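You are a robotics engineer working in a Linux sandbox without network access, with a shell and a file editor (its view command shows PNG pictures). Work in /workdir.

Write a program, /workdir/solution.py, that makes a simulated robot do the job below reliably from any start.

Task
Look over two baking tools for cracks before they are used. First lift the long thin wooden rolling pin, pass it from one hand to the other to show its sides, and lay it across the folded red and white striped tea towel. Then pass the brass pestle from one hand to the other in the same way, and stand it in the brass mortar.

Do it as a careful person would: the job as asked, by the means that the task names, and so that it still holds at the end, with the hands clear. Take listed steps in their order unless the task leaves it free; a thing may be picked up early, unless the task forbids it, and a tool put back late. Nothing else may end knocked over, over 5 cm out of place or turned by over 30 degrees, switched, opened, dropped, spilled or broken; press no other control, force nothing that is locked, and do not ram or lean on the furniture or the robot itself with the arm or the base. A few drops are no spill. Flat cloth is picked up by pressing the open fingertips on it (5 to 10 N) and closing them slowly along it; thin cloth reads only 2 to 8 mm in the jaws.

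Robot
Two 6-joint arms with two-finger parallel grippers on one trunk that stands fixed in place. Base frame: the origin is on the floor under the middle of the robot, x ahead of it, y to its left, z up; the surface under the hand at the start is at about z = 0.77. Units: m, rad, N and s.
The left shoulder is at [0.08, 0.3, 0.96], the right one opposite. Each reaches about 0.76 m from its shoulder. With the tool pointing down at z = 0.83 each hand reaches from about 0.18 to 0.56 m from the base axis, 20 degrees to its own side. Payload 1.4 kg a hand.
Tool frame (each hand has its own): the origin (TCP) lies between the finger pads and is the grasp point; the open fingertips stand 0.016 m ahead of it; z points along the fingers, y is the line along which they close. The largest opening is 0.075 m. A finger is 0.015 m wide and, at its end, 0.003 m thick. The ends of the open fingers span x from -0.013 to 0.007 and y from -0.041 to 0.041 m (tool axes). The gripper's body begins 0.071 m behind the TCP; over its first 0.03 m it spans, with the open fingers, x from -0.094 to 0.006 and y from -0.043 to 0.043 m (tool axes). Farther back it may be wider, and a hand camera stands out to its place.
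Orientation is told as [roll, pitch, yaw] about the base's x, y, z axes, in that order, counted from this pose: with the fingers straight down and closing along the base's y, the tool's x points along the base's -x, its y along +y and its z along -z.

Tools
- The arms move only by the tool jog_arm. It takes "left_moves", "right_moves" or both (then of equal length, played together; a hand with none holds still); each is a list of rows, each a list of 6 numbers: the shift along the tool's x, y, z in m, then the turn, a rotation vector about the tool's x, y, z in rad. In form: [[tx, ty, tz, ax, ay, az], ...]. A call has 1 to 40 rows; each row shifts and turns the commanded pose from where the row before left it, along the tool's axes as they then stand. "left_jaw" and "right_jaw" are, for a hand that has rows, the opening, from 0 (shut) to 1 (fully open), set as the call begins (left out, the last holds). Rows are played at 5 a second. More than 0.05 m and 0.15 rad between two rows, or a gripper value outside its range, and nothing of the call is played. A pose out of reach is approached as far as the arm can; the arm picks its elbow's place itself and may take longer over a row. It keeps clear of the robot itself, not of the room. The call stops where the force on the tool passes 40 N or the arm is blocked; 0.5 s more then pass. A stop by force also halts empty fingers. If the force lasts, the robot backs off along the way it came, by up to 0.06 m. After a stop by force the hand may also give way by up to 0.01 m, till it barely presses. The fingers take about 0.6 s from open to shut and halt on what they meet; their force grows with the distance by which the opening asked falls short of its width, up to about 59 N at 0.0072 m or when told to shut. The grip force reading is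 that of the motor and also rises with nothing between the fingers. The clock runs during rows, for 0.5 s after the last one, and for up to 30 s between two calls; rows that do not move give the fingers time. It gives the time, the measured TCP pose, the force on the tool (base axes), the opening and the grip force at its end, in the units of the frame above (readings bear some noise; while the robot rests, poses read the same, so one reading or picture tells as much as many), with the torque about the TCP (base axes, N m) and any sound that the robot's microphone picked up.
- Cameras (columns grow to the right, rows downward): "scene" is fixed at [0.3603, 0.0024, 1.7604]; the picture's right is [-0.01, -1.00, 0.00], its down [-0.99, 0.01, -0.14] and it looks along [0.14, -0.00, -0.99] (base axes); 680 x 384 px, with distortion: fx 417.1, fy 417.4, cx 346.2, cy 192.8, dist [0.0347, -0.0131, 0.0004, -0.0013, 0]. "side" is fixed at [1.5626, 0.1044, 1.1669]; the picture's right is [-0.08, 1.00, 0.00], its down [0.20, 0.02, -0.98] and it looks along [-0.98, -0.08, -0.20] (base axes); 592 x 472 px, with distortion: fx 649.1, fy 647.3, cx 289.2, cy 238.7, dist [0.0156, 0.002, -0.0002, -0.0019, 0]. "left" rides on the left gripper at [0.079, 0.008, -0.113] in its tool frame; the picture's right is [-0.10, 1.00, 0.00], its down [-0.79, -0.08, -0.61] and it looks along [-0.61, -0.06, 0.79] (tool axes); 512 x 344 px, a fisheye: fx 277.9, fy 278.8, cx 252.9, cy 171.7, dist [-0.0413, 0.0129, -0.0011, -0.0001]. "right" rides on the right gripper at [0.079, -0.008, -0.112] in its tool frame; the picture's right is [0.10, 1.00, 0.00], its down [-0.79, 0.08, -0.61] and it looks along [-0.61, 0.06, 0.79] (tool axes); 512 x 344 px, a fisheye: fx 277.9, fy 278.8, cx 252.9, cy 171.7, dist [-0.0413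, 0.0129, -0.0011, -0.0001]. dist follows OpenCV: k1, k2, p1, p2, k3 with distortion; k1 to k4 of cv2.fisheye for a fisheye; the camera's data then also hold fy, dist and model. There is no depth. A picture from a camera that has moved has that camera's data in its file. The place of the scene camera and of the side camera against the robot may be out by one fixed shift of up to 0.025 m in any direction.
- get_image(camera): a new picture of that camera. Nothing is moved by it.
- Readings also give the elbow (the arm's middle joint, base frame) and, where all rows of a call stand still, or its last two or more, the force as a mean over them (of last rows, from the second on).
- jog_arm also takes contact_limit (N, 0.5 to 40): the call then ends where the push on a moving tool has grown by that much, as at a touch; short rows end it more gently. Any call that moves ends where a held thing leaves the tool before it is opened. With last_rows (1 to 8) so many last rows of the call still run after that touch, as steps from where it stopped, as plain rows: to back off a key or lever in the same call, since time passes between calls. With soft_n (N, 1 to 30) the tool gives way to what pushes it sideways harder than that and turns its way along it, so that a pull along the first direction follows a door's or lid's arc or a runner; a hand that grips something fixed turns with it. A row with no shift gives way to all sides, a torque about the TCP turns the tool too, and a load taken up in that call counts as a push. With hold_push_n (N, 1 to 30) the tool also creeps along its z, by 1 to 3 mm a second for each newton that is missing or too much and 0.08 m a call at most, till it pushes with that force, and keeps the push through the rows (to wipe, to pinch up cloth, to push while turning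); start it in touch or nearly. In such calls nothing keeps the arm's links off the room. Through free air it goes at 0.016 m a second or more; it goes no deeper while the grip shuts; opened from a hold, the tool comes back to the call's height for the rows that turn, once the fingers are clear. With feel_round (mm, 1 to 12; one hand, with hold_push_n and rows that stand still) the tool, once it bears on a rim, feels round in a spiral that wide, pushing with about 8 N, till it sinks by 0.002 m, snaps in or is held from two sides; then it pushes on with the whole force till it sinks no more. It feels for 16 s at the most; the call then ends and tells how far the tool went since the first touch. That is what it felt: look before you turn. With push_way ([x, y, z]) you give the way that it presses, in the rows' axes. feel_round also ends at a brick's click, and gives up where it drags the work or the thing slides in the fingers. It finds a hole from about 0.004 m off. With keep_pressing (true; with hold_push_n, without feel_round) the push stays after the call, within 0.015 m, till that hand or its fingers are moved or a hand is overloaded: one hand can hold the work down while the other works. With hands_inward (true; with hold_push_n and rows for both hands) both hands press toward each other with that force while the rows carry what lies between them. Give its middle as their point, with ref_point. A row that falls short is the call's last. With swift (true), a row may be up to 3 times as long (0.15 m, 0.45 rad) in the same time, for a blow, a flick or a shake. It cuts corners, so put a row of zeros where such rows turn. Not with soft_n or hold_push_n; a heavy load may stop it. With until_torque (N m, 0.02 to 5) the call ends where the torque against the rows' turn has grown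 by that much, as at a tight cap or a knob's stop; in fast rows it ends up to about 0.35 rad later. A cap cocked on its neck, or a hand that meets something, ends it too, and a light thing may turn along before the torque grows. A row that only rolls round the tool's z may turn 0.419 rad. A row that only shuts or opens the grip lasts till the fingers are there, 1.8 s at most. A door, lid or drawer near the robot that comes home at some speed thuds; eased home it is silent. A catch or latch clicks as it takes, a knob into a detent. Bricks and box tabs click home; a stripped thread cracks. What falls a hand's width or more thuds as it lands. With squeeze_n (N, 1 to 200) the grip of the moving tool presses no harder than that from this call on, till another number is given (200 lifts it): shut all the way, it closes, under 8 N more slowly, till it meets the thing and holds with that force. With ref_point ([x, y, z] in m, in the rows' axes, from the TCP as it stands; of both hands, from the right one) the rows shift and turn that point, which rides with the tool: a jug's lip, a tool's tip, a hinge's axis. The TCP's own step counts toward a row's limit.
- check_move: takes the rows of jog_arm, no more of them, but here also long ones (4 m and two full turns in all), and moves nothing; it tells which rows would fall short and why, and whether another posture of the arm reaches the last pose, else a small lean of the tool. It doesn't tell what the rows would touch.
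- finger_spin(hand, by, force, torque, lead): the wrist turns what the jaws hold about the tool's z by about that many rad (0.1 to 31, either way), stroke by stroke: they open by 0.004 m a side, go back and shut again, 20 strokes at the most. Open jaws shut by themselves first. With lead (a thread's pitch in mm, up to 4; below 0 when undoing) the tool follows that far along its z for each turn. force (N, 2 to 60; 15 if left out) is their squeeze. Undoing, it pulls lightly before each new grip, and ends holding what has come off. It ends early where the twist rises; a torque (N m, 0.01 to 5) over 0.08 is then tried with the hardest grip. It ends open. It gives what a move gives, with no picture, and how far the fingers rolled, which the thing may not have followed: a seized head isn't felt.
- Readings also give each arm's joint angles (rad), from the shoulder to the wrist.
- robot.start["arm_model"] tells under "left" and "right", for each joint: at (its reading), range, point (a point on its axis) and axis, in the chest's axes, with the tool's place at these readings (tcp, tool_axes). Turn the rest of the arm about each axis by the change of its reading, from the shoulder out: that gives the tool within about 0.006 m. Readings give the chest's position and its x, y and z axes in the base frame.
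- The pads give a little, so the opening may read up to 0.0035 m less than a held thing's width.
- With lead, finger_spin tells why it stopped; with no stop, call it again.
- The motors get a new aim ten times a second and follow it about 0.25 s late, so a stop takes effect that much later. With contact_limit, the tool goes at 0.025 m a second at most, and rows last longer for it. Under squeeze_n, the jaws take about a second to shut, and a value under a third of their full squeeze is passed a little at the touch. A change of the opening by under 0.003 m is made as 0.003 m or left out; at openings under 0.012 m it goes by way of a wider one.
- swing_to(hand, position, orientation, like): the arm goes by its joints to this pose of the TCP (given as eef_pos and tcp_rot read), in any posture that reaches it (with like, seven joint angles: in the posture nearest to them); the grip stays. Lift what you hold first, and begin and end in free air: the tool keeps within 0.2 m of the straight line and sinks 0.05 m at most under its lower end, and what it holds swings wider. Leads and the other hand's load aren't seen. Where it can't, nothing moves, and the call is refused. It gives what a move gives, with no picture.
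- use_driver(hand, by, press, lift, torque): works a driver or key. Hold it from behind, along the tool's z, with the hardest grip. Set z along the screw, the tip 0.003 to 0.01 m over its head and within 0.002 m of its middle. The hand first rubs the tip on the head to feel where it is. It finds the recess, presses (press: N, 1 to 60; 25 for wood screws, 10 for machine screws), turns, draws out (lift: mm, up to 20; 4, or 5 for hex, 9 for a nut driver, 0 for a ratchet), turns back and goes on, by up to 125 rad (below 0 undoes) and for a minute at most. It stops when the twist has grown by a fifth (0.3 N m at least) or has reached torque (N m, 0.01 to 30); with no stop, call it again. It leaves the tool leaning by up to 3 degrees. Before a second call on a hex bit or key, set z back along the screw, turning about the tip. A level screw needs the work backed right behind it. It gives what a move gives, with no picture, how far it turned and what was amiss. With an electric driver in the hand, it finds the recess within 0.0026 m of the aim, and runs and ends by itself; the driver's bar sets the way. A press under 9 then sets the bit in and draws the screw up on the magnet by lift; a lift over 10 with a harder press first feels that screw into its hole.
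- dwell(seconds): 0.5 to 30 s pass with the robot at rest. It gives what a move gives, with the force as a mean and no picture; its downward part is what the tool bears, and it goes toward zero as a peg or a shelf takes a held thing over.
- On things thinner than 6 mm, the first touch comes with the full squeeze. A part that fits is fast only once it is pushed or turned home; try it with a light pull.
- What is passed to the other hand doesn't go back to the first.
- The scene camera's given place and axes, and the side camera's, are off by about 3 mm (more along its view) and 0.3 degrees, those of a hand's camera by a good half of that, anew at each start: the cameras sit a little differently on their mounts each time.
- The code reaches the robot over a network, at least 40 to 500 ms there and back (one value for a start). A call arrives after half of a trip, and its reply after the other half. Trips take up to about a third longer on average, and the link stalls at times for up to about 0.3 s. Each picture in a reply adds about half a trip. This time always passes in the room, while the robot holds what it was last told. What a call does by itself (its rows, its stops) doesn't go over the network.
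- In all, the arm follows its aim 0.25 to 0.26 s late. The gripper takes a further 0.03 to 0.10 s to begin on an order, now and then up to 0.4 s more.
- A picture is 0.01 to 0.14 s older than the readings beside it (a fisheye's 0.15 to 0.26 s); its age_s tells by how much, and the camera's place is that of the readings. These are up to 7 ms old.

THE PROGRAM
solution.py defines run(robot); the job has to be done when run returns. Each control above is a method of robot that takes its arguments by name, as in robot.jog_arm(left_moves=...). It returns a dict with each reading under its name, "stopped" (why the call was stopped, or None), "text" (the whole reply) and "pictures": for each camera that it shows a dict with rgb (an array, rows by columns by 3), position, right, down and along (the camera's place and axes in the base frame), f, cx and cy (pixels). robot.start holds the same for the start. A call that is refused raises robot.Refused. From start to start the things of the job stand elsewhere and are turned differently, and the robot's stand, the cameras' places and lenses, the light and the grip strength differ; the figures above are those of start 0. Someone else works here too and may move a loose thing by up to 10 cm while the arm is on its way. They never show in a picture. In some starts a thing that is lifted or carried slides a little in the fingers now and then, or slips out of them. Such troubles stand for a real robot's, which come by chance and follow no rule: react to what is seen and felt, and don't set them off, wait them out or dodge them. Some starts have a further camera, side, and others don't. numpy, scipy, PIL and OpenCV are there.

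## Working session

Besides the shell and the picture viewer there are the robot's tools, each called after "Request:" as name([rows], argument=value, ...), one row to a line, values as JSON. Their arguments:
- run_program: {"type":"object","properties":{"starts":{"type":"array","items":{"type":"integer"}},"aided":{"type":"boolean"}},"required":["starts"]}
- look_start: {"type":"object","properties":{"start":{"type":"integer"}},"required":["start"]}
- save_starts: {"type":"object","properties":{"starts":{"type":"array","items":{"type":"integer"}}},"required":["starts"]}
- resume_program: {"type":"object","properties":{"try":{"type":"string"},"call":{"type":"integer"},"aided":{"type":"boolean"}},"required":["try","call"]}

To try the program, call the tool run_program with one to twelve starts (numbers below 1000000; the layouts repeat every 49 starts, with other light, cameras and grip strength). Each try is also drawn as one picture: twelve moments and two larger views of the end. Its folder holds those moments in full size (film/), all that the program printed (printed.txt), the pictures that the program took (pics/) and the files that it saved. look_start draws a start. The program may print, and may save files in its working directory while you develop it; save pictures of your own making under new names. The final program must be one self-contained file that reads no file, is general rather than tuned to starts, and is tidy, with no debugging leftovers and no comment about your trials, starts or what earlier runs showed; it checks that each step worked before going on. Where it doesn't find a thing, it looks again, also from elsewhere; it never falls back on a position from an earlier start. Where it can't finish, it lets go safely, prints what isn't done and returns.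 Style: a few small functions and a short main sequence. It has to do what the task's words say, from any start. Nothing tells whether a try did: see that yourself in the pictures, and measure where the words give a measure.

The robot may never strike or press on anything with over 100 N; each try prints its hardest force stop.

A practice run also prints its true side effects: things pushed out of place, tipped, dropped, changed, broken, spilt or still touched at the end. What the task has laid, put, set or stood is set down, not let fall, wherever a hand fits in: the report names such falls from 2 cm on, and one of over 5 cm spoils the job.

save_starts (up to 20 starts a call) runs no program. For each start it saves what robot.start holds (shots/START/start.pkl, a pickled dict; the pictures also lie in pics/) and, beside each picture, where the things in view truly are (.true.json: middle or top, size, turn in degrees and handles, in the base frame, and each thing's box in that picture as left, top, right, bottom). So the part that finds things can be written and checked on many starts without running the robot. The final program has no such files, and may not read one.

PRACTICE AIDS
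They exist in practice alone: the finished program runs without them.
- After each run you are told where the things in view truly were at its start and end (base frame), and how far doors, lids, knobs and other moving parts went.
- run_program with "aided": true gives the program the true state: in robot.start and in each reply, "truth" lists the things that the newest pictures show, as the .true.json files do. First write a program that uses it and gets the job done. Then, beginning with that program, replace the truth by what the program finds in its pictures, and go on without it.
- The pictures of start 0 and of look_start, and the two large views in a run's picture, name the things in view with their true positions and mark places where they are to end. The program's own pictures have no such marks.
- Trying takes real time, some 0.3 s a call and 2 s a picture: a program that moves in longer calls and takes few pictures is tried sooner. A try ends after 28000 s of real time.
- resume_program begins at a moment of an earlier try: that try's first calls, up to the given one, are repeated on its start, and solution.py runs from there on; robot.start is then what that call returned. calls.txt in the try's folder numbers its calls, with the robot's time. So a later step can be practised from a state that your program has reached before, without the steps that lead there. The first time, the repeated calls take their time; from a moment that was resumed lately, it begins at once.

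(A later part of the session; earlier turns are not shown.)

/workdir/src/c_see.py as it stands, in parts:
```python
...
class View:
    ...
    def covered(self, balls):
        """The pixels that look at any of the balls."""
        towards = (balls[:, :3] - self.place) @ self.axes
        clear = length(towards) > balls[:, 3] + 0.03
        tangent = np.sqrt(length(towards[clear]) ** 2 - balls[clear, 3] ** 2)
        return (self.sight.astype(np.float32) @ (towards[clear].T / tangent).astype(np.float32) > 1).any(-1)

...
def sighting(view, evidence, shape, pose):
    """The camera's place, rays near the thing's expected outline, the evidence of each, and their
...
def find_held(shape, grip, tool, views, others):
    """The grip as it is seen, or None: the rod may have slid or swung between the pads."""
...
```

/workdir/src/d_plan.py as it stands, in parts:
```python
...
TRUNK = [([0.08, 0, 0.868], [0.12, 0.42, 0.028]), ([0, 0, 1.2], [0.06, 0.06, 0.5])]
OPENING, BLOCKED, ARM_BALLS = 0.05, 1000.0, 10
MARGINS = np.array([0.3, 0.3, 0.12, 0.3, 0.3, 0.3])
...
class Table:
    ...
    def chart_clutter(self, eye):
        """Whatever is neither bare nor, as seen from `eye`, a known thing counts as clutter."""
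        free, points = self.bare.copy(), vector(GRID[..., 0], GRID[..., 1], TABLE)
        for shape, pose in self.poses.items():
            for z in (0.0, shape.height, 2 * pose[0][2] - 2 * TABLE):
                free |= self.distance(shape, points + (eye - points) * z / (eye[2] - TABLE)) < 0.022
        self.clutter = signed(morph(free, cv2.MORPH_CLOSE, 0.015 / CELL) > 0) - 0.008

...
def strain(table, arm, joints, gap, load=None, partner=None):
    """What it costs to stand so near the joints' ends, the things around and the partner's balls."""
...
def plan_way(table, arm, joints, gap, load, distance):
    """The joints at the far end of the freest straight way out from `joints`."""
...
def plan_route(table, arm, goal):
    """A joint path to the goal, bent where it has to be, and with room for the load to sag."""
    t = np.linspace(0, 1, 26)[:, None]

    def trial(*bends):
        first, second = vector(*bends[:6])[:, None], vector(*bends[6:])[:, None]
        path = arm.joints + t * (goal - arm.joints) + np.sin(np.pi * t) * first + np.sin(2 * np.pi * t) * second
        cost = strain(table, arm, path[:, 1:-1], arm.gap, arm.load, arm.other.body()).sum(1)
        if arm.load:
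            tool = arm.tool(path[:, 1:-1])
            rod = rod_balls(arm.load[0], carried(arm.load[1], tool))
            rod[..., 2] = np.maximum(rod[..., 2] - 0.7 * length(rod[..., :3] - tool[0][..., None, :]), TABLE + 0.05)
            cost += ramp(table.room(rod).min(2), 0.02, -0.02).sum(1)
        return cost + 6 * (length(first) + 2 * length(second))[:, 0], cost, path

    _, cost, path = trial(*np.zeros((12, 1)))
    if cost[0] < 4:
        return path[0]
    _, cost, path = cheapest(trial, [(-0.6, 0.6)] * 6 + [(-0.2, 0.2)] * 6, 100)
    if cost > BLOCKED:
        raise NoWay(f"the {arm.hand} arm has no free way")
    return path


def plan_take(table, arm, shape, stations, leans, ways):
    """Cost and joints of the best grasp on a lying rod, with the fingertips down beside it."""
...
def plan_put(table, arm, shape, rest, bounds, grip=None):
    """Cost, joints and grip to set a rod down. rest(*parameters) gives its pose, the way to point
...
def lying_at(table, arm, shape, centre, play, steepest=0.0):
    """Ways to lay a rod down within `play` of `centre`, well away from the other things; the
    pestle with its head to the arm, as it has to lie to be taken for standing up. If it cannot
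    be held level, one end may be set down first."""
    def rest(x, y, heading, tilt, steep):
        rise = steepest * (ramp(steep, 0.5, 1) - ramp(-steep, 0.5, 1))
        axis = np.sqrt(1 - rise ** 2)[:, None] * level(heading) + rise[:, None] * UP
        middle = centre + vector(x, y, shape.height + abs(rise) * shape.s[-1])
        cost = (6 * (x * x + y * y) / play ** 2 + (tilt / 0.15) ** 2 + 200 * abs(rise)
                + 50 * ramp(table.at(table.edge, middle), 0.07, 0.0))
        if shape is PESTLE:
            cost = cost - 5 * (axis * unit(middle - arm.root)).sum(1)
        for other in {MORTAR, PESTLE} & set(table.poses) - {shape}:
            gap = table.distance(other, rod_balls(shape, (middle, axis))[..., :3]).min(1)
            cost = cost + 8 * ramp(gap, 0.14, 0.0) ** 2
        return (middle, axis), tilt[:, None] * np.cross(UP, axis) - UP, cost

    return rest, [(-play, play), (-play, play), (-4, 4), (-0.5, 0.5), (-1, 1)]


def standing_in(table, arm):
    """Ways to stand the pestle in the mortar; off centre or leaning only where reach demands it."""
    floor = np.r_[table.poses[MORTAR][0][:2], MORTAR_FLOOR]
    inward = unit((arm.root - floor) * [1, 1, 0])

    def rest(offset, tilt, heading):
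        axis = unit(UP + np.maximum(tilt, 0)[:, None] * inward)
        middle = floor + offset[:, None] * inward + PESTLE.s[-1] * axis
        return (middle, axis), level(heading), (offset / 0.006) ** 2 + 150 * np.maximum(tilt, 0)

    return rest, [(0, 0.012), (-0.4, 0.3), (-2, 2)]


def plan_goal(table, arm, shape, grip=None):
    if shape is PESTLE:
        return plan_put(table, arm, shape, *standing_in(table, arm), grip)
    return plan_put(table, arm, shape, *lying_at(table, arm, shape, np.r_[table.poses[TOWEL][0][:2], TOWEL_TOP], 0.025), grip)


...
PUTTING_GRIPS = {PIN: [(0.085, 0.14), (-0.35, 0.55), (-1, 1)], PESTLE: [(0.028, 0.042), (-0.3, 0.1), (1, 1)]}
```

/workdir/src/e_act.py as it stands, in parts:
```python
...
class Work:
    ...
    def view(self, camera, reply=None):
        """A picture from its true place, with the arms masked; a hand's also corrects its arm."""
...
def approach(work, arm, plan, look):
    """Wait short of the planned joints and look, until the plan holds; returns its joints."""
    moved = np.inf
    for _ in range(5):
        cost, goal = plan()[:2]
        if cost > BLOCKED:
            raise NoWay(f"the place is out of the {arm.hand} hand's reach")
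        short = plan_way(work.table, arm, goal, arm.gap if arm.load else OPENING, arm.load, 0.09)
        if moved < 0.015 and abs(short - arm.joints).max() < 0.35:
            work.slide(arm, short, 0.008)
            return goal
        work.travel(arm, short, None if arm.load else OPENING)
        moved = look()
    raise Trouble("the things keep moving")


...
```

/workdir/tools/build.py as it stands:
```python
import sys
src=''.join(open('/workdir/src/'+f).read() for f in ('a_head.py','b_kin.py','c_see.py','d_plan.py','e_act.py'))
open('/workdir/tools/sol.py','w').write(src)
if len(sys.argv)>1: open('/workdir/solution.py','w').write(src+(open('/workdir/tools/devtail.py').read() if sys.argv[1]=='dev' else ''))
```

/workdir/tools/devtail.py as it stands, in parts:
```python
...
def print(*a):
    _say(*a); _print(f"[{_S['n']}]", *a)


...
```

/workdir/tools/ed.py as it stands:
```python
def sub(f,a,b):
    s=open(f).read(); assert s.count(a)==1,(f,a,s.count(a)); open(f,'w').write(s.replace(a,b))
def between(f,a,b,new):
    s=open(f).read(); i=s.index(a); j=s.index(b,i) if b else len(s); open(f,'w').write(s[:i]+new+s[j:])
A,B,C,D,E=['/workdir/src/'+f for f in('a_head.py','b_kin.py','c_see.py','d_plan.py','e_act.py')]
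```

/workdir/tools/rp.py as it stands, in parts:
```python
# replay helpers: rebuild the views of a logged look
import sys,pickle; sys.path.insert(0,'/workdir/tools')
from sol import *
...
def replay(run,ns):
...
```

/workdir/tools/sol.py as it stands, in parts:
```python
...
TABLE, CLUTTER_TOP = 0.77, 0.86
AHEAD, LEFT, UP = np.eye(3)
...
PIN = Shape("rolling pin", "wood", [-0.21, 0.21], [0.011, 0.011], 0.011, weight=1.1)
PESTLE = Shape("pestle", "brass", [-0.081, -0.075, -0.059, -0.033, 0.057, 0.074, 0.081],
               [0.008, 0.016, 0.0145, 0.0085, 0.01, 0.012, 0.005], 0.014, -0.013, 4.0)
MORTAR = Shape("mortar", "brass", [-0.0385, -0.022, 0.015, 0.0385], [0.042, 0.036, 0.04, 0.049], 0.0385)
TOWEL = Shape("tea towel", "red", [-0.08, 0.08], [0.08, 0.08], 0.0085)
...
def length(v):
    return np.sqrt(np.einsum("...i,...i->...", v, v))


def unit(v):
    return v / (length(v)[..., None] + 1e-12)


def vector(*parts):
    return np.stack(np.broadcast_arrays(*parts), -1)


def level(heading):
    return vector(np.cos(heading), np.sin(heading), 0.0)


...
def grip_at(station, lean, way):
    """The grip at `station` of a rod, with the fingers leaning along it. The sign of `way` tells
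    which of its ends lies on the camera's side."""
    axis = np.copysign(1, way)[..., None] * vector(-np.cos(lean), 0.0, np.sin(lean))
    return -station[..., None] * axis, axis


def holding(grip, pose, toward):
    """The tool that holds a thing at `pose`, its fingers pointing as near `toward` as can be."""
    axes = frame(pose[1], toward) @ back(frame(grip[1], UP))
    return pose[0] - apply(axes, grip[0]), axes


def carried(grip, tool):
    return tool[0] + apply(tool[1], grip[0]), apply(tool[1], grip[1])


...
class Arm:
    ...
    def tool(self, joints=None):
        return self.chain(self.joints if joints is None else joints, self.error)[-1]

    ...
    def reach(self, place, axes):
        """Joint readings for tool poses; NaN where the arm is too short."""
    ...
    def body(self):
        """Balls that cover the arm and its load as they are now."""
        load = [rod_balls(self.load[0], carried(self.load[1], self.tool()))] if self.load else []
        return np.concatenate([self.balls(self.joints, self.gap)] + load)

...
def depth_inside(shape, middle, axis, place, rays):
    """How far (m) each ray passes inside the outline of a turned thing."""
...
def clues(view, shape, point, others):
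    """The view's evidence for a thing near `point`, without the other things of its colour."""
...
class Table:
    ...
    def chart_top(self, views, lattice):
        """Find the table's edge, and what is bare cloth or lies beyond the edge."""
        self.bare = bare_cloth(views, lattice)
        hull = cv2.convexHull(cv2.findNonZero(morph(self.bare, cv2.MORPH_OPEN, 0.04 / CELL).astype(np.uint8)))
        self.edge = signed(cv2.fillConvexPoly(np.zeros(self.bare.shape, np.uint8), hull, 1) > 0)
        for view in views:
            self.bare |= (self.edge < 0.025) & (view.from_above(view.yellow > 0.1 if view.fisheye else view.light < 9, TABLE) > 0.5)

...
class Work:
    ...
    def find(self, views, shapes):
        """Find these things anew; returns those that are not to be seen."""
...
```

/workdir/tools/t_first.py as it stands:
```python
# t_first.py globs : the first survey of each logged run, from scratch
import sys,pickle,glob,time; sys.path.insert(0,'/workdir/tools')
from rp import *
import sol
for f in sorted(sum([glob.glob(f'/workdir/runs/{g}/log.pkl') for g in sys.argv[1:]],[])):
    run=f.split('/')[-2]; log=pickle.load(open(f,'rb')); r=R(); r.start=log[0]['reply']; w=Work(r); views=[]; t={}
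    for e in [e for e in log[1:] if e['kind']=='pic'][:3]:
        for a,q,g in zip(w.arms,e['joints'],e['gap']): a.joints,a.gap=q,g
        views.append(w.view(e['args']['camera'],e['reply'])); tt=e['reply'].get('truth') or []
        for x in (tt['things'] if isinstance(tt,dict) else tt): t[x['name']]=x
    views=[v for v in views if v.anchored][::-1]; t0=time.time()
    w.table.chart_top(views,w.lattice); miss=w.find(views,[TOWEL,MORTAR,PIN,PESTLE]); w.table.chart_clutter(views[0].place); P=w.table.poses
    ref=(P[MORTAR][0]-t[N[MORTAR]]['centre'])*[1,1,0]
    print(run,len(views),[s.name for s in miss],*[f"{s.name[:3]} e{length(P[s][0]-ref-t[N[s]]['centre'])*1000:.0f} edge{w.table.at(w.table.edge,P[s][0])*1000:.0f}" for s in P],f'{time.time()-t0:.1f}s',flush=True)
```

```bash
cd /workdir; export OMP_NUM_THREADS=1; cat /tmp/b1.txt /tmp/b2.txt | cut -c1-230; cat > /tmp/d3.py <<'E'
import sys; sys.path.insert(0,'/workdir/tools')
from rp import *
import sol
_fit=sol.fit
def fit(shape,pose,*a):
    r=_fit(shape,pose,*a); print(shape.name,pose[0]*1000,'->',r[0][0]*1000,r[1]); return r
sol.fit=fit
w,views,t=replay('027_start10000',[5,6,7]); av=[v for v in views if v.anchored]
w.table.chart_top(av,w.lattice); w.find(av,[TOWEL,MORTAR,PIN]); P=w.table.poses; row=[]
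for v in av:
    ev=clues(v,PIN,P[PIN][0],P); b=cv2.cvtColor(((ev+1)*127).astype(np.uint8),cv2.COLOR_GRAY2BGR); b[v.backdrop,0]=200
    m=(depth_inside(PIN,*P[PIN],v.place,v.sight.reshape(-1,3)@v.axes.T)>0).reshape(b.shape[:2]).astype(np.uint8)
    b[m>cv2.erode(m,np.ones((3,3)))]=(0,255,0); row.append(cv2.copyMakeBorder(b,0,384-b.shape[0],0,0,0))
cv2.imwrite('view/out.png',np.hstack(row))
E
python /tmp/d3.py
```

```text
021_start1993 | R 3/1m1.4 3/1m1.2 | R 3/1m1.2 3/1m1.1 | R 2/1m0.9 2/1m0.9 | H 2/2m0.8 2/2m0.7 | H 1/2m1.2 1/2m1.0 | H 1/2m1.0 1/2m1.0 | R 0/1m1.6 0/1m1.6
021_start2004 | R 3/1m0.8 3/1m0.7 | R 3/0m0.6 3/0m0.6 | H 0/1m1.5 0/1m1.2 | H 0/2m1.6 0/2m1.4 | H 0/1m0.9 0/1m0.9 | R 0/1m1.2 0/1m1.2 | R 0/1m1.3 0/1m1.3
021_start2005 | R 3/2m1.5 3/2m1.5 | R 3/2m0.9 3/2m0.9 | H 2/2m0.8 2/2m0.7 | H 2/2m1.2 2/2m1.0 | H 4/2m1.0 4/2m1.0 | R 3/2m1.3 3/2m1.3 | R 3/1m1.2 3/1m1.2
021_start2006 | R 1/0m1.9 1/1m1.7 | R 1/1m0.8 1/1m0.8 | H 1/1m1.6 1/2m1.4 | H 1/1m1.7 1/1m1.7 | H 0/1m1.1 0/1m1.1 | R 1/1m1.9 1/1m1.9 | R 0/1m1.3 0/1m1.3
021_start2007 | R 0/1m0.9 0/1m0.9 | R 0/2m0.8 0/2m0.8 | H 1/0m1.1 1/0m1.0 | H 2/1m0.9 2/2m0.7 | H 3/1m0.6 3/1m0.6 | R 2/0m1.7 2/0m1.7 | R 2/1m1.2 2/1m1.2
021_start2940 | R 0/1m1.7 0/1m1.7 | R 0/1m0.8 0/1m0.8 | H 0/0m1.1 0/0m1.0 | H 2/0m1.4 1/0m1.3 | H 1/0m1.4 1/0m1.4 | R 2/1m1.8 2/1m1.8 | R 1/1m1.2 1/1m1.2
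021_start2942 | R 1/1m1.3 1/1m1.3 | R 1/1m0.9 1/1m0.9 | H 2/3m0.8 2/3m0.8 | H 1/2m0.9 1/2m0.8 | H 3/2m0.5 2/2m0.5 | H 1/3m0.7 1/3m0.7 | H 1/3m0.7 1/2m0.6
021_start2945 | R 1/0m1.1 1/0m1.1 | R 1/0m0.7 1/0m0.7 | H 2/1m1.2 3/1m0.9 | H 1/1m1.0 1/1m0.8 | H 0/1m0.9 0/1m0.9 | R 1/1m1.3 1/1m1.3 | R 1/1m1.2 1/1m1.2
021_start2947 | R 1/0m2.2 1/0m1.8 | R 1/0m0.6 1/0m0.5 | H 0/0m1.4 0/0m1.0 | H 4/1m1.8 4/1m1.4 | H 3/0m1.2 3/0m1.2 | R 1/0m1.7 1/0m1.7 | R 1/1m1.4 1/1m1.4
021_start2948 | R 3/1m1.3 3/1m1.3 | R 3/1m0.7 3/1m0.7 | H 1/2m1.8 1/2m1.6 | H 4/1m1.7 3/1m1.6 | H 3/1m1.1 3/1m1.1 | R 3/1m1.5 3/1m1.5 | R 3/1m1.4 3/1m1.4
021_start2949 | R 1/2m1.4 1/2m1.4 | R 1/3m0.8 1/3m0.8 | H 1/2m1.0 0/2m0.9 | H 2/1m1.2 2/1m1.0 | H 3/2m1.1 3/2m1.1 | R 2/2m1.5 2/2m1.5 | R 2/2m1.2 2/2m1.2
021_start2950
025_start2950 | R 2/1m1.4 2/1m1.4 | R 2/1m0.8 2/1m0.8 | H 1/1m0.8 1/1m0.6 | H 1/1m0.9 1/1m0.6 | H 2/1m0.8 2/1m0.8 | R 3/0m1.4 3/0m1.4 | R 2/0m1.1 2/0m1.0
025_start6871 | R 0/1m1.3 0/1m1.3 | R 0/1m1.4 0/1m1.4 | R 0/1m1.0 0/1m1.0 | H 1/1m0.8 1/1m0.6 | H 1/1m1.0 1/1m0.8 | H 1/3m0.9 1/3m0.9 | R 0/2m1.6 0/2m1.6
025_start6876 | R 0/2m1.3 0/2m1.2 | R 0/2m0.7 0/2m0.7 | R 1/1m0.6 0/1m0.6 | H 3/1m1.2 3/1m1.1 | H 6/1m1.3 4/1m1.2 | H 6/1m1.2 6/1m1.2 | R 4/1m1.5 5/1m1.5
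025_start6877 | R 1/3m1.7 1/3m1.7 | R 1/3m0.9 1/3m0.9 | H 0/1m1.8 0/1m1.7 | H 3/1m1.8 3/1m1.5 | H 2/2m1.2 2/2m1.2 | R 2/0m1.6 2/0m1.6 | R 2/1m1.4 2/1m1.4
025_start6878 | R 1/1m1.4 0/1m1.3 | R 1/1m0.7 1/1m0.7 | H 3/1m1.0 3/1m0.9 | H 2/1m1.3 2/0m0.9 | H 2/0m1.1 2/0m1.1 | R 3/1m1.7 3/1m1.7 | R 2/2m1.1 1/2m1.1
025_start6879 | R 1/3m1.4 1/3m1.4 | R 2/3m0.9 2/3m0.9 | H 2/2m1.0 2/2m0.7 | H 1/1m1.1 1/1m0.7 | H 1/4m1.0 1/4m1.0 | R 1/2m1.6 1/2m1.6 | R 1/3m1.3 1/3m1.3
025_start6882 | R 1/2m1.2 1/2m1.2 | R 1/2m0.8 1/2m0.8 | H 0/3m0.7 0/3m0.7 | H 0/2m1.0 0/2m0.9 | H 2/2m0.8 2/2m0.8 | R 0/1m1.9 0/1m1.9 | R 0/2m1.1 0/2m1.1
025_start6886 | R 1/1m1.8 1/1m1.8 | R 1/1m0.7 1/1m0.7 | H 1/2m1.7 0/3m1.2 | H 0/2m1.7 0/2m1.6 | H 1/1m1.0 1/1m1.0 | R 1/1m1.6 1/1m1.6 | R 1/1m1.3 1/1m1.3
025_start6887 | R 0/0m1.2 0/0m1.2 | R 1/1m0.8 1/1m0.8 | H 0/1m0.7 0/1m0.7 | H 0/0m1.1 0/0m0.9 | H 0/1m0.9 0/1m0.9 | R 1/1m1.5 1/1m1.5 | R 0/1m1.2 0/1m1.2
025_start6888 | R 2/0m1.1 1/0m1.1 | R 2/1m0.8 2/1m0.8 | H 0/2m1.7 0/2m1.4 | H 2/2m1.6 2/2m1.5 | H 0/2m0.9 0/2m0.9 | R 2/1m2.0 2/1m2.0 | R 1/1m1.2 1/1m1.2
025_start6890 | R 2/0m0.9 2/0m0.9 | R 2/0m0.8 2/0m0.8 | H 1/2m1.0 1/2m0.9 | H 2/1m1.5 1/1m1.2 | H 2/0m1.4 2/0m1.4 | R 2/0m1.5 2/0m1.5 | R 3/1m1.3 3/1m1.3
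019_start1471 | R 0/0m1.3 0/0m1.3 | R 0/1m0.9 0/1m0.9 | H 1/1m0.7 1/1m0.6 | H 1/1m1.2 2/1m0.6 | H 0/1m1.0 0/1m1.0 | R 2/1m1.5 2/1m1.5 | R 1/2m1.1 1/2m1.1
019_start1474 | R 0/0m0.9 80/0m0.8 | R 0/0m0.9 3/0m0.8 | R 2/0m0.9 1/1m0.6 | R 2/1m0.8 2/0m0.6 | H 1/1m1.8 1/1m1.6 | H 3/1m1.8 1/1m1.5 | H 3/1m1.1 1/1m1.1
019_start1476 | R 2/1m1.2 1/1m1.1 | R 2/1m0.6 1/1m0.6 | H 1/1m1.4 0/1m0.7 | H 1/0m1.9 1/0m1.7 | H 1/1m1.2 1/1m1.2 | R 1/1m1.6 1/1m1.6 | R 1/2m1.2 1/2m1.2
019_start1483 | R 4/1m1.2 4/1m1.0 | R 4/1m0.7 4/1m0.7 | H 5/1m1.7 5/1m1.3 | H 2/0m2.0 2/0m2.0 | H 2/0m1.2 2/0m1.2 | R 2/1m1.3 2/1m1.3 | R 2/1m1.5 2/1m1.5
019_start1484 | R 0/2m1.1 0/2m1.1 | R 0/3m0.8 0/3m0.8 | H 1/1m0.9 1/2m0.8 | H 2/1m1.1 2/1m0.9 | H 2/1m1.1 2/1m0.9 | H 0/1m1.0 0/1m1.0 | R 1/1m1.3 1/1m1.3
019_start1485 | R 1/1m1.2 1/1m1.2 | R 1/1m0.9 1/1m0.9 | R 1/1m1.2 1/1m1.2 | R 1/1m0.9 1/1m0.9 | H 1/3m0.8 1/3m0.8 | H 3/0m1.0 3/0m0.7 | H 3/1m0.8 3/1m0.8
019_start1490 | R 0/1m1.3 0/1m1.3 | R 0/1m0.8 0/1m0.8 | H 2/1m1.7 1/1m1.4 | H 2/2m1.7 1/2m1.6 | H 0/2m1.1 0/2m1.1 | R 0/0m1.5 0/0m1.5 | R 0/1m1.2 0/1m1.2
019_start1491 | R 1/0m2.0 1/0m2.0 | R 1/0m1.0 1/0m1.0 | H 2/0m1.4 2/0m0.9 | H 1/0m1.8 2/0m1.8 | H 0/1m1.3 0/1m1.3 | R 0/2m1.6 0/2m1.6 | R 0/2m1.3 0/2m1.3
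019_start1494 | R 1/1m1.6 1/1m1.6 | R 1/1m0.8 1/1m0.8 | H 0/0m1.1 0/0m1.0 | H 0/0m0.9 1/2m0.8 | H 0/1m0.8 0/1m0.8 | R 1/1m1.4 1/1m1.4 | R 0/0m1.1 0/0m1.1
019_start1495 | R 2/0m1.5 2/0m1.5 | R 2/1m0.7 2/1m0.7 | R 1/1m1.6 1/1m1.6 | R 1/0m0.7 1/0m0.7 | H 3/1m0.7 3/1m0.7 | H 0/1m1.0 2/1m0.9 | H 0/1m1.1 0/1m1.1
019_start1506 | R 1/1m1.6 1/1m1.6 | R 1/1m0.6 1/1m0.6 | H 1/2m1.7 1/2m1.6 | H 1/0m1.9 1/0m1.9 | H 1/1m1.0 1/1m1.0 | R 2/0m1.5 2/0m1.5 | R 0/0m1.3 0/0m1.3
019_start1518 | R 4/0m0.8 1/0m0.8 | R NONE NONE | R 3/0m0.8 1/0m0.8 | R NONE NONE | R 3/0m0.9 0/0m0.9 | R NONE NONE | R 3/0m0.9 1/0m0.9
020_start1518 | R 4/1m1.6 0/1m1.6 | R 2/0m0.6 1/1m0.6 | H 2/1m0.8 2/1m0.8 | H 1/3m1.0 1/3m0.9 | H 2/3m0.9 2/3m0.9 | R 2/3m1.8 2/3m1.8 | R 1/3m1.1 1/3m1.1
020_start1963 | R 2/3m1.0 2/3m1.0 | R 2/3m0.8 2/3m0.8 | H 1/1m1.0 1/1m0.9 | H 2/1m1.3 2/1m0.8 | H 2/1m1.1 2/1m1.1 | R 2/2m1.4 1/2m1.4 | R 1/2m1.2 1/2m1.2
020_start1983 | R 0/3m1.2 0/3m1.2 | R 1/3m0.8 1/3m0.8 | H 2/1m1.6 2/1m1.4 | H 2/1m1.8 2/1m1.6 | H 6/1m1.2 6/1m1.2 | R 6/1m2.1 6/1m2.1 | R 5/1m1.2 5/1m1.2
020_start1989 | R 1/2m1.1 1/2m1.1 | R 1/2m0.7 1/2m0.7 | H 1/1m0.8 1/1m0.7 | H 3/1m1.3 3/1m0.6 | H 2/2m1.1 2/2m1.1 | R 1/1m1.4 2/1m1.4 | R 1/2m1.1 1/2m1.1
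020_start1991 | R 1/0m1.1 1/0m1.1 | R 1/1m0.8 1/1m0.8 | H 1/1m1.7 1/1m1.7 | H 1/1m1.8 1/1m1.7 | H 1/1m1.2 1/1m1.2 | R 1/1m1.4 1/1m1.4 | R 1/1m1.4 1/1m1.4
020_start1993 | R 2/1m1.4 2/1m1.2 | R 3/1m0.9 3/1m0.8 | H NONE NONE | H NONE NONE | H NONE NONE | H NONE NONE | H 19/1m0.8 18/2m0.8
020_start1995 | R 2/1m1.7 2/1m1.7 | R 2/1m0.7 2/1m0.7 | H 2/2m1.5 2/2m1.3 | H 1/1m1.8 0/1m1.3 | H 0/2m0.9 0/2m0.9 | R 0/1m1.4 0/1m1.4 | R 0/1m1.2 0/1m1.2
020_start1999 | R 4/3m1.8 1/3m1.6 | R 1/2m0.7 1/2m0.6 | H 4/3m1.0 4/3m0.9 | H 2/3m1.1 2/3m0.7 | H 3/2m1.0 3/2m1.0 | R 1/2m1.5 1/2m1.5 | R 1/2m1.3 1/2m1.3
020_start2000 | R 1/1m1.2 0/1m1.1 | R 1/1m0.8 1/1m0.8 | R 1/1m1.2 1/1m1.1 | R 0/1m0.8 0/1m0.8 | H 2/2m1.2 2/2m1.1 | H 1/1m1.3 3/1m1.1 | H 4/1m1.2 4/1m1.2
020_start2001 | R 1/1m1.7 0/1m1.7 | R 0/1m0.7 0/1m0.7 | H 1/0m0.9 1/0m0.8 | H 1/0m1.1 1/1m0.9 | H 0/1m1.0 0/1m1.0 | R 1/1m1.5 1/1m1.5 | R 1/2m1.4 1/2m1.4
mortar [552.5 235.  808.5] -> [540.1 216.1 808.1] 2.4492550426355613
rolling pin [487.5  47.5 781. ] -> [484.6  44.5 780.4] 0.5571487349647993
rolling pin [425. -15. 781.] -> [437.   -7.7 780.8] 0.8619417638093054
```

View /workdir/view/out.png

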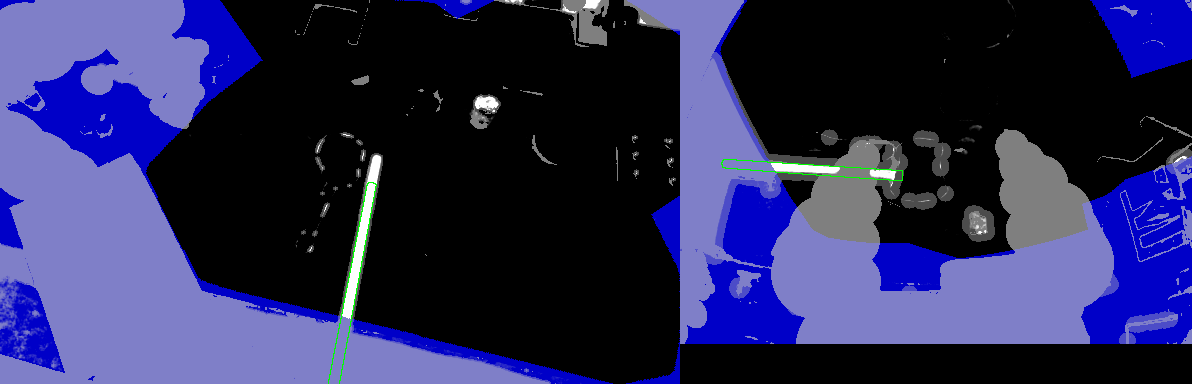

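```bash
cd /workdir; export OMP_NUM_THREADS=1; pkill -f t_back.py; PYTHONPATH=tools python - <<'E'
from ed import *
between(C,'def clues(','def sighting(','''def clues(view, shape, point, others):
    """The view's evidence for a thing near `point`. Other things may hide it, or be of its colour."""
    distance = np.clip(length(point - view.place), 0.1, 0.2 if view.fisheye else None)
    evidence = view.evidence(shape.colour, view.focal[0] / distance, shape is PIN)
    for other, pose in others.items():
        alike = other.colour == shape.colour
        if other is not shape and (alike or other is MORTAR):
            near = view.covered(np.r_[pose[0], other.s[-1] + 0.03][None]) & (alike | (evidence < 0))
            evidence[near] *= depth_inside(other, *pose, view.place, view.sight[near] @ view.axes.T) < -0.003
    return evidence


''')
E
python tools/build.py; python tools/t_first.py '027*' '019_start1474'; python tools/t_back.py '027_start10000' '019_start1474'
```

```text
019_start1474 2 [] tea e5 edge203 mor e0 edge316 rol e4 edge161 pes e1 edge189 3.2s
027_start10000 2 [] tea e2 edge203 mor e0 edge313 rol e1 edge154 pes e3 edge191 3.0s
027_start10002 2 [] tea e3 edge253 mor e0 edge318 rol e1 edge156 pes e3 edge193 2.8s
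019_start1474 | R 0/0m1.3 2/1m1.1 | R 1/1m0.9 2/1m0.8 | R 1/0m1.4 1/0m1.1 | R 3/1m0.8 2/0m0.6 | H 0/1m1.8 0/1m1.6 | H 3/1m1.8 1/1m1.5 | H 3/1m1.1 1/1m1.1
027_start10000 | R 2/1m1.2 0/1m1.0 | R 0/1m0.4 0/1m0.3 | R 2/1m1.2 0/1m1.0 | R 108/186m0.5 120/1m0.3 | R 2/1m1.2 0/1m1.0 | R 110/186m0.6 117/0m0.3 | R 3/1m1.2 0/1m1.0
```

```bash
cd /workdir; export OMP_NUM_THREADS=1; PYTHONPATH=tools python - <<'E'
from ed import *
sub(C,'''        alike = other.colour == shape.colour
        if other is not shape and (alike or other is MORTAR):
            near = view.covered(np.r_[pose[0], other.s[-1] + 0.03][None]) & (alike | (evidence < 0))
''','''        if other not in (shape, TOWEL):
            near = view.covered(np.r_[pose[0], other.s[-1] + 0.03][None]) & ((evidence < 0) | (other.colour == shape.colour))
''')
sub(D,'''    t = np.linspace(0, 1, 26)[:, None]

    def trial(*bends):''','''    t = np.linspace(0, 1, 26)[:, None]
    unavoidable = min(strain(table, arm, np.array([arm.joints, goal]), arm.gap, arm.load, arm.other.body()).min(), 10)

    def trial(*bends):''')
sub(D,'''        cost = strain(table, arm, path[:, 1:-1], arm.gap, arm.load, arm.other.body()).sum(1)
        if arm.load:''','''        cost = np.maximum(strain(table, arm, path[:, 1:-1], arm.gap, arm.load, arm.other.body()) - unavoidable, 0).sum(1)
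        if arm.load:''')
sub(D,'''    pestle with its head to the arm, as it has to lie to be taken for standing up. If it cannot
    be held level, one end may be set down first."""''','''    pestle such that the arm can take it again for standing up. If it cannot be held level, one
    end may be set down first."""''')
sub(D,'''            cost = cost - 5 * (axis * unit(middle - arm.root)).sum(1)
''','''            lying = centre + vector(x, y, shape.height + 0.006), level(heading)
            retake = arm.reach(*holding(grip_at(*np.mean(PUTTING_GRIPS[shape], 1)), lying, -UP))
            cost = cost + np.minimum(strain(table, arm, retake, OPENING), 80)
''')
sub(D,'return rest, [(0, 0.012), (-0.4, 0.3), (-2, 2)]','return rest, [(0, 0.019), (-0.4, 0.3), (-2, 2)]')
E
python tools/build.py; cat > /tmp/d4.py <<'E'
import sys; sys.path.insert(0,'/workdir/tools')
from rp import *
np.set_printoptions(precision=3)
run='027_start10002'
w,views,t=replay(run,[5,6,7]); av=[v for v in views if v.anchored]; w.table.chart_top(av,w.lattice)
w,views,t=replay(run,[43,44,45]); av=[v for v in views if v.anchored]; w.table.chart_top(av,w.lattice); w.find(av,[TOWEL,MORTAR,PIN,PESTLE]); w.table.chart_clutter(av[0].place)
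for ns in ([66,67,68],[71,72,73]):
    w,views,truth=replay(run,ns); a=w.arms[1]; T=w.table
    g=find_held(*a.load,a.tool(),[v for v in views if v.anchored],T.poses); a.load=PESTLE,g
    c,q,_=plan_goal(T,a,PESTLE,g); p=carried(g,a.tool(q)); print(c,q,p,p[0]-0.081*p[1]-T.poses[MORTAR][0])
    if c<BLOCKED:
        s=plan_way(T,a,q,a.gap,a.load,0.09); r=plan_route(T,a,s); print(abs(np.diff(r,axis=0)).sum(0))
    c,q,_=plan_put(T,a,PESTLE,*lying_at(T,a,PESTLE,np.array([0.5,-0.1,TABLE]),0.25,0.7),g); p=carried(g,a.tool(q)); print('aside',c,q,p)
    T.poses[PESTLE]=np.r_[p[0][:2],0.784],unit(p[1]*[1,1,0]); print('retake',plan_take(T,a,PESTLE,*PUTTING_GRIPS[PESTLE]))
E
python /tmp/d4.py
```

```text
23.042159226733613 [ 0.331  1.508  0.566 -0.563 -0.02   0.045] (array([ 0.764, -0.065,  0.868]), array([-0.053, -0.018,  0.998])) [-0.016 -0.005 -0.021]
[0.513 0.695 0.359 0.407 0.435 0.489]
aside 28.150073409559663 [0.409 1.066 1.01  1.209 0.162 1.768] (array([ 0.48 , -0.059,  0.79 ]), array([ 0.256, -0.964,  0.069]))
retake [np.float64(4.572637878167118), array([ 0.337,  1.02 ,  1.116,  1.09 , -0.126,  1.698])]
inf [ 0.408    nan    nan    nan  0.362 -0.062] (array([nan, nan, nan]), array([nan, nan, nan])) [nan nan nan]
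aside 27.98843008139414 [ 0.565  1.042  1.059  1.2   -0.375 -1.643] (array([ 0.472, -0.082,  0.789]), array([-0.632,  0.772,  0.067]))
retake [np.float64(4.616472939512355), array([ 0.695,  0.974,  1.207,  1.054,  0.088, -1.511])]
```

```bash
cd /workdir; export OMP_NUM_THREADS=1; PYTHONPATH=tools python - <<'E'
from ed import *
sub(D,'''    unavoidable = min(strain(table, arm, np.array([arm.joints, goal]), arm.gap, arm.load, arm.other.body()).min(), 10)
''','')
sub(D,'''        cost = np.maximum(strain(table, arm, path[:, 1:-1], arm.gap, arm.load, arm.other.body()) - unavoidable, 0).sum(1)
''','''        cost = strain(table, arm, path[:, 1:-1], arm.gap, arm.load, arm.other.body()).sum(1)
''')
sub(D,'''    if cost[0] < 4:
''','''    if cost[0] < (BLOCKED if abs(goal - arm.joints).max() < NEARBY else 4):
''')
sub(D,'OPENING, BLOCKED, ARM_BALLS = 0.05, 1000.0, 10','OPENING, BLOCKED, ARM_BALLS, NEARBY = 0.05, 1000.0, 10, 0.35')
sub(E,'abs(short - arm.joints).max() < 0.35:','abs(short - arm.joints).max() < NEARBY:')
E
python tools/build.py dev; python /tmp/d4.py
```

```text
23.042159226733613 [ 0.331  1.508  0.566 -0.563 -0.02   0.045] (array([ 0.764, -0.065,  0.868]), array([-0.053, -0.018,  0.998])) [-0.016 -0.005 -0.021]
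[0.004 0.067 0.029 0.188 0.005 0.011]
aside 28.150073409559663 [0.409 1.066 1.01  1.209 0.162 1.768] (array([ 0.48 , -0.059,  0.79 ]), array([ 0.256, -0.964,  0.069]))
retake [np.float64(4.572637878167118), array([ 0.337,  1.02 ,  1.116,  1.09 , -0.126,  1.698])]
inf [ 0.408    nan    nan    nan  0.362 -0.062] (array([nan, nan, nan]), array([nan, nan, nan])) [nan nan nan]
aside 27.98843008139414 [ 0.565  1.042  1.059  1.2   -0.375 -1.643] (array([ 0.472, -0.082,  0.789]), array([-0.632,  0.772,  0.067]))
retake [np.float64(4.616472939512355), array([ 0.695,  0.974,  1.207,  1.054,  0.088, -1.511])]
```

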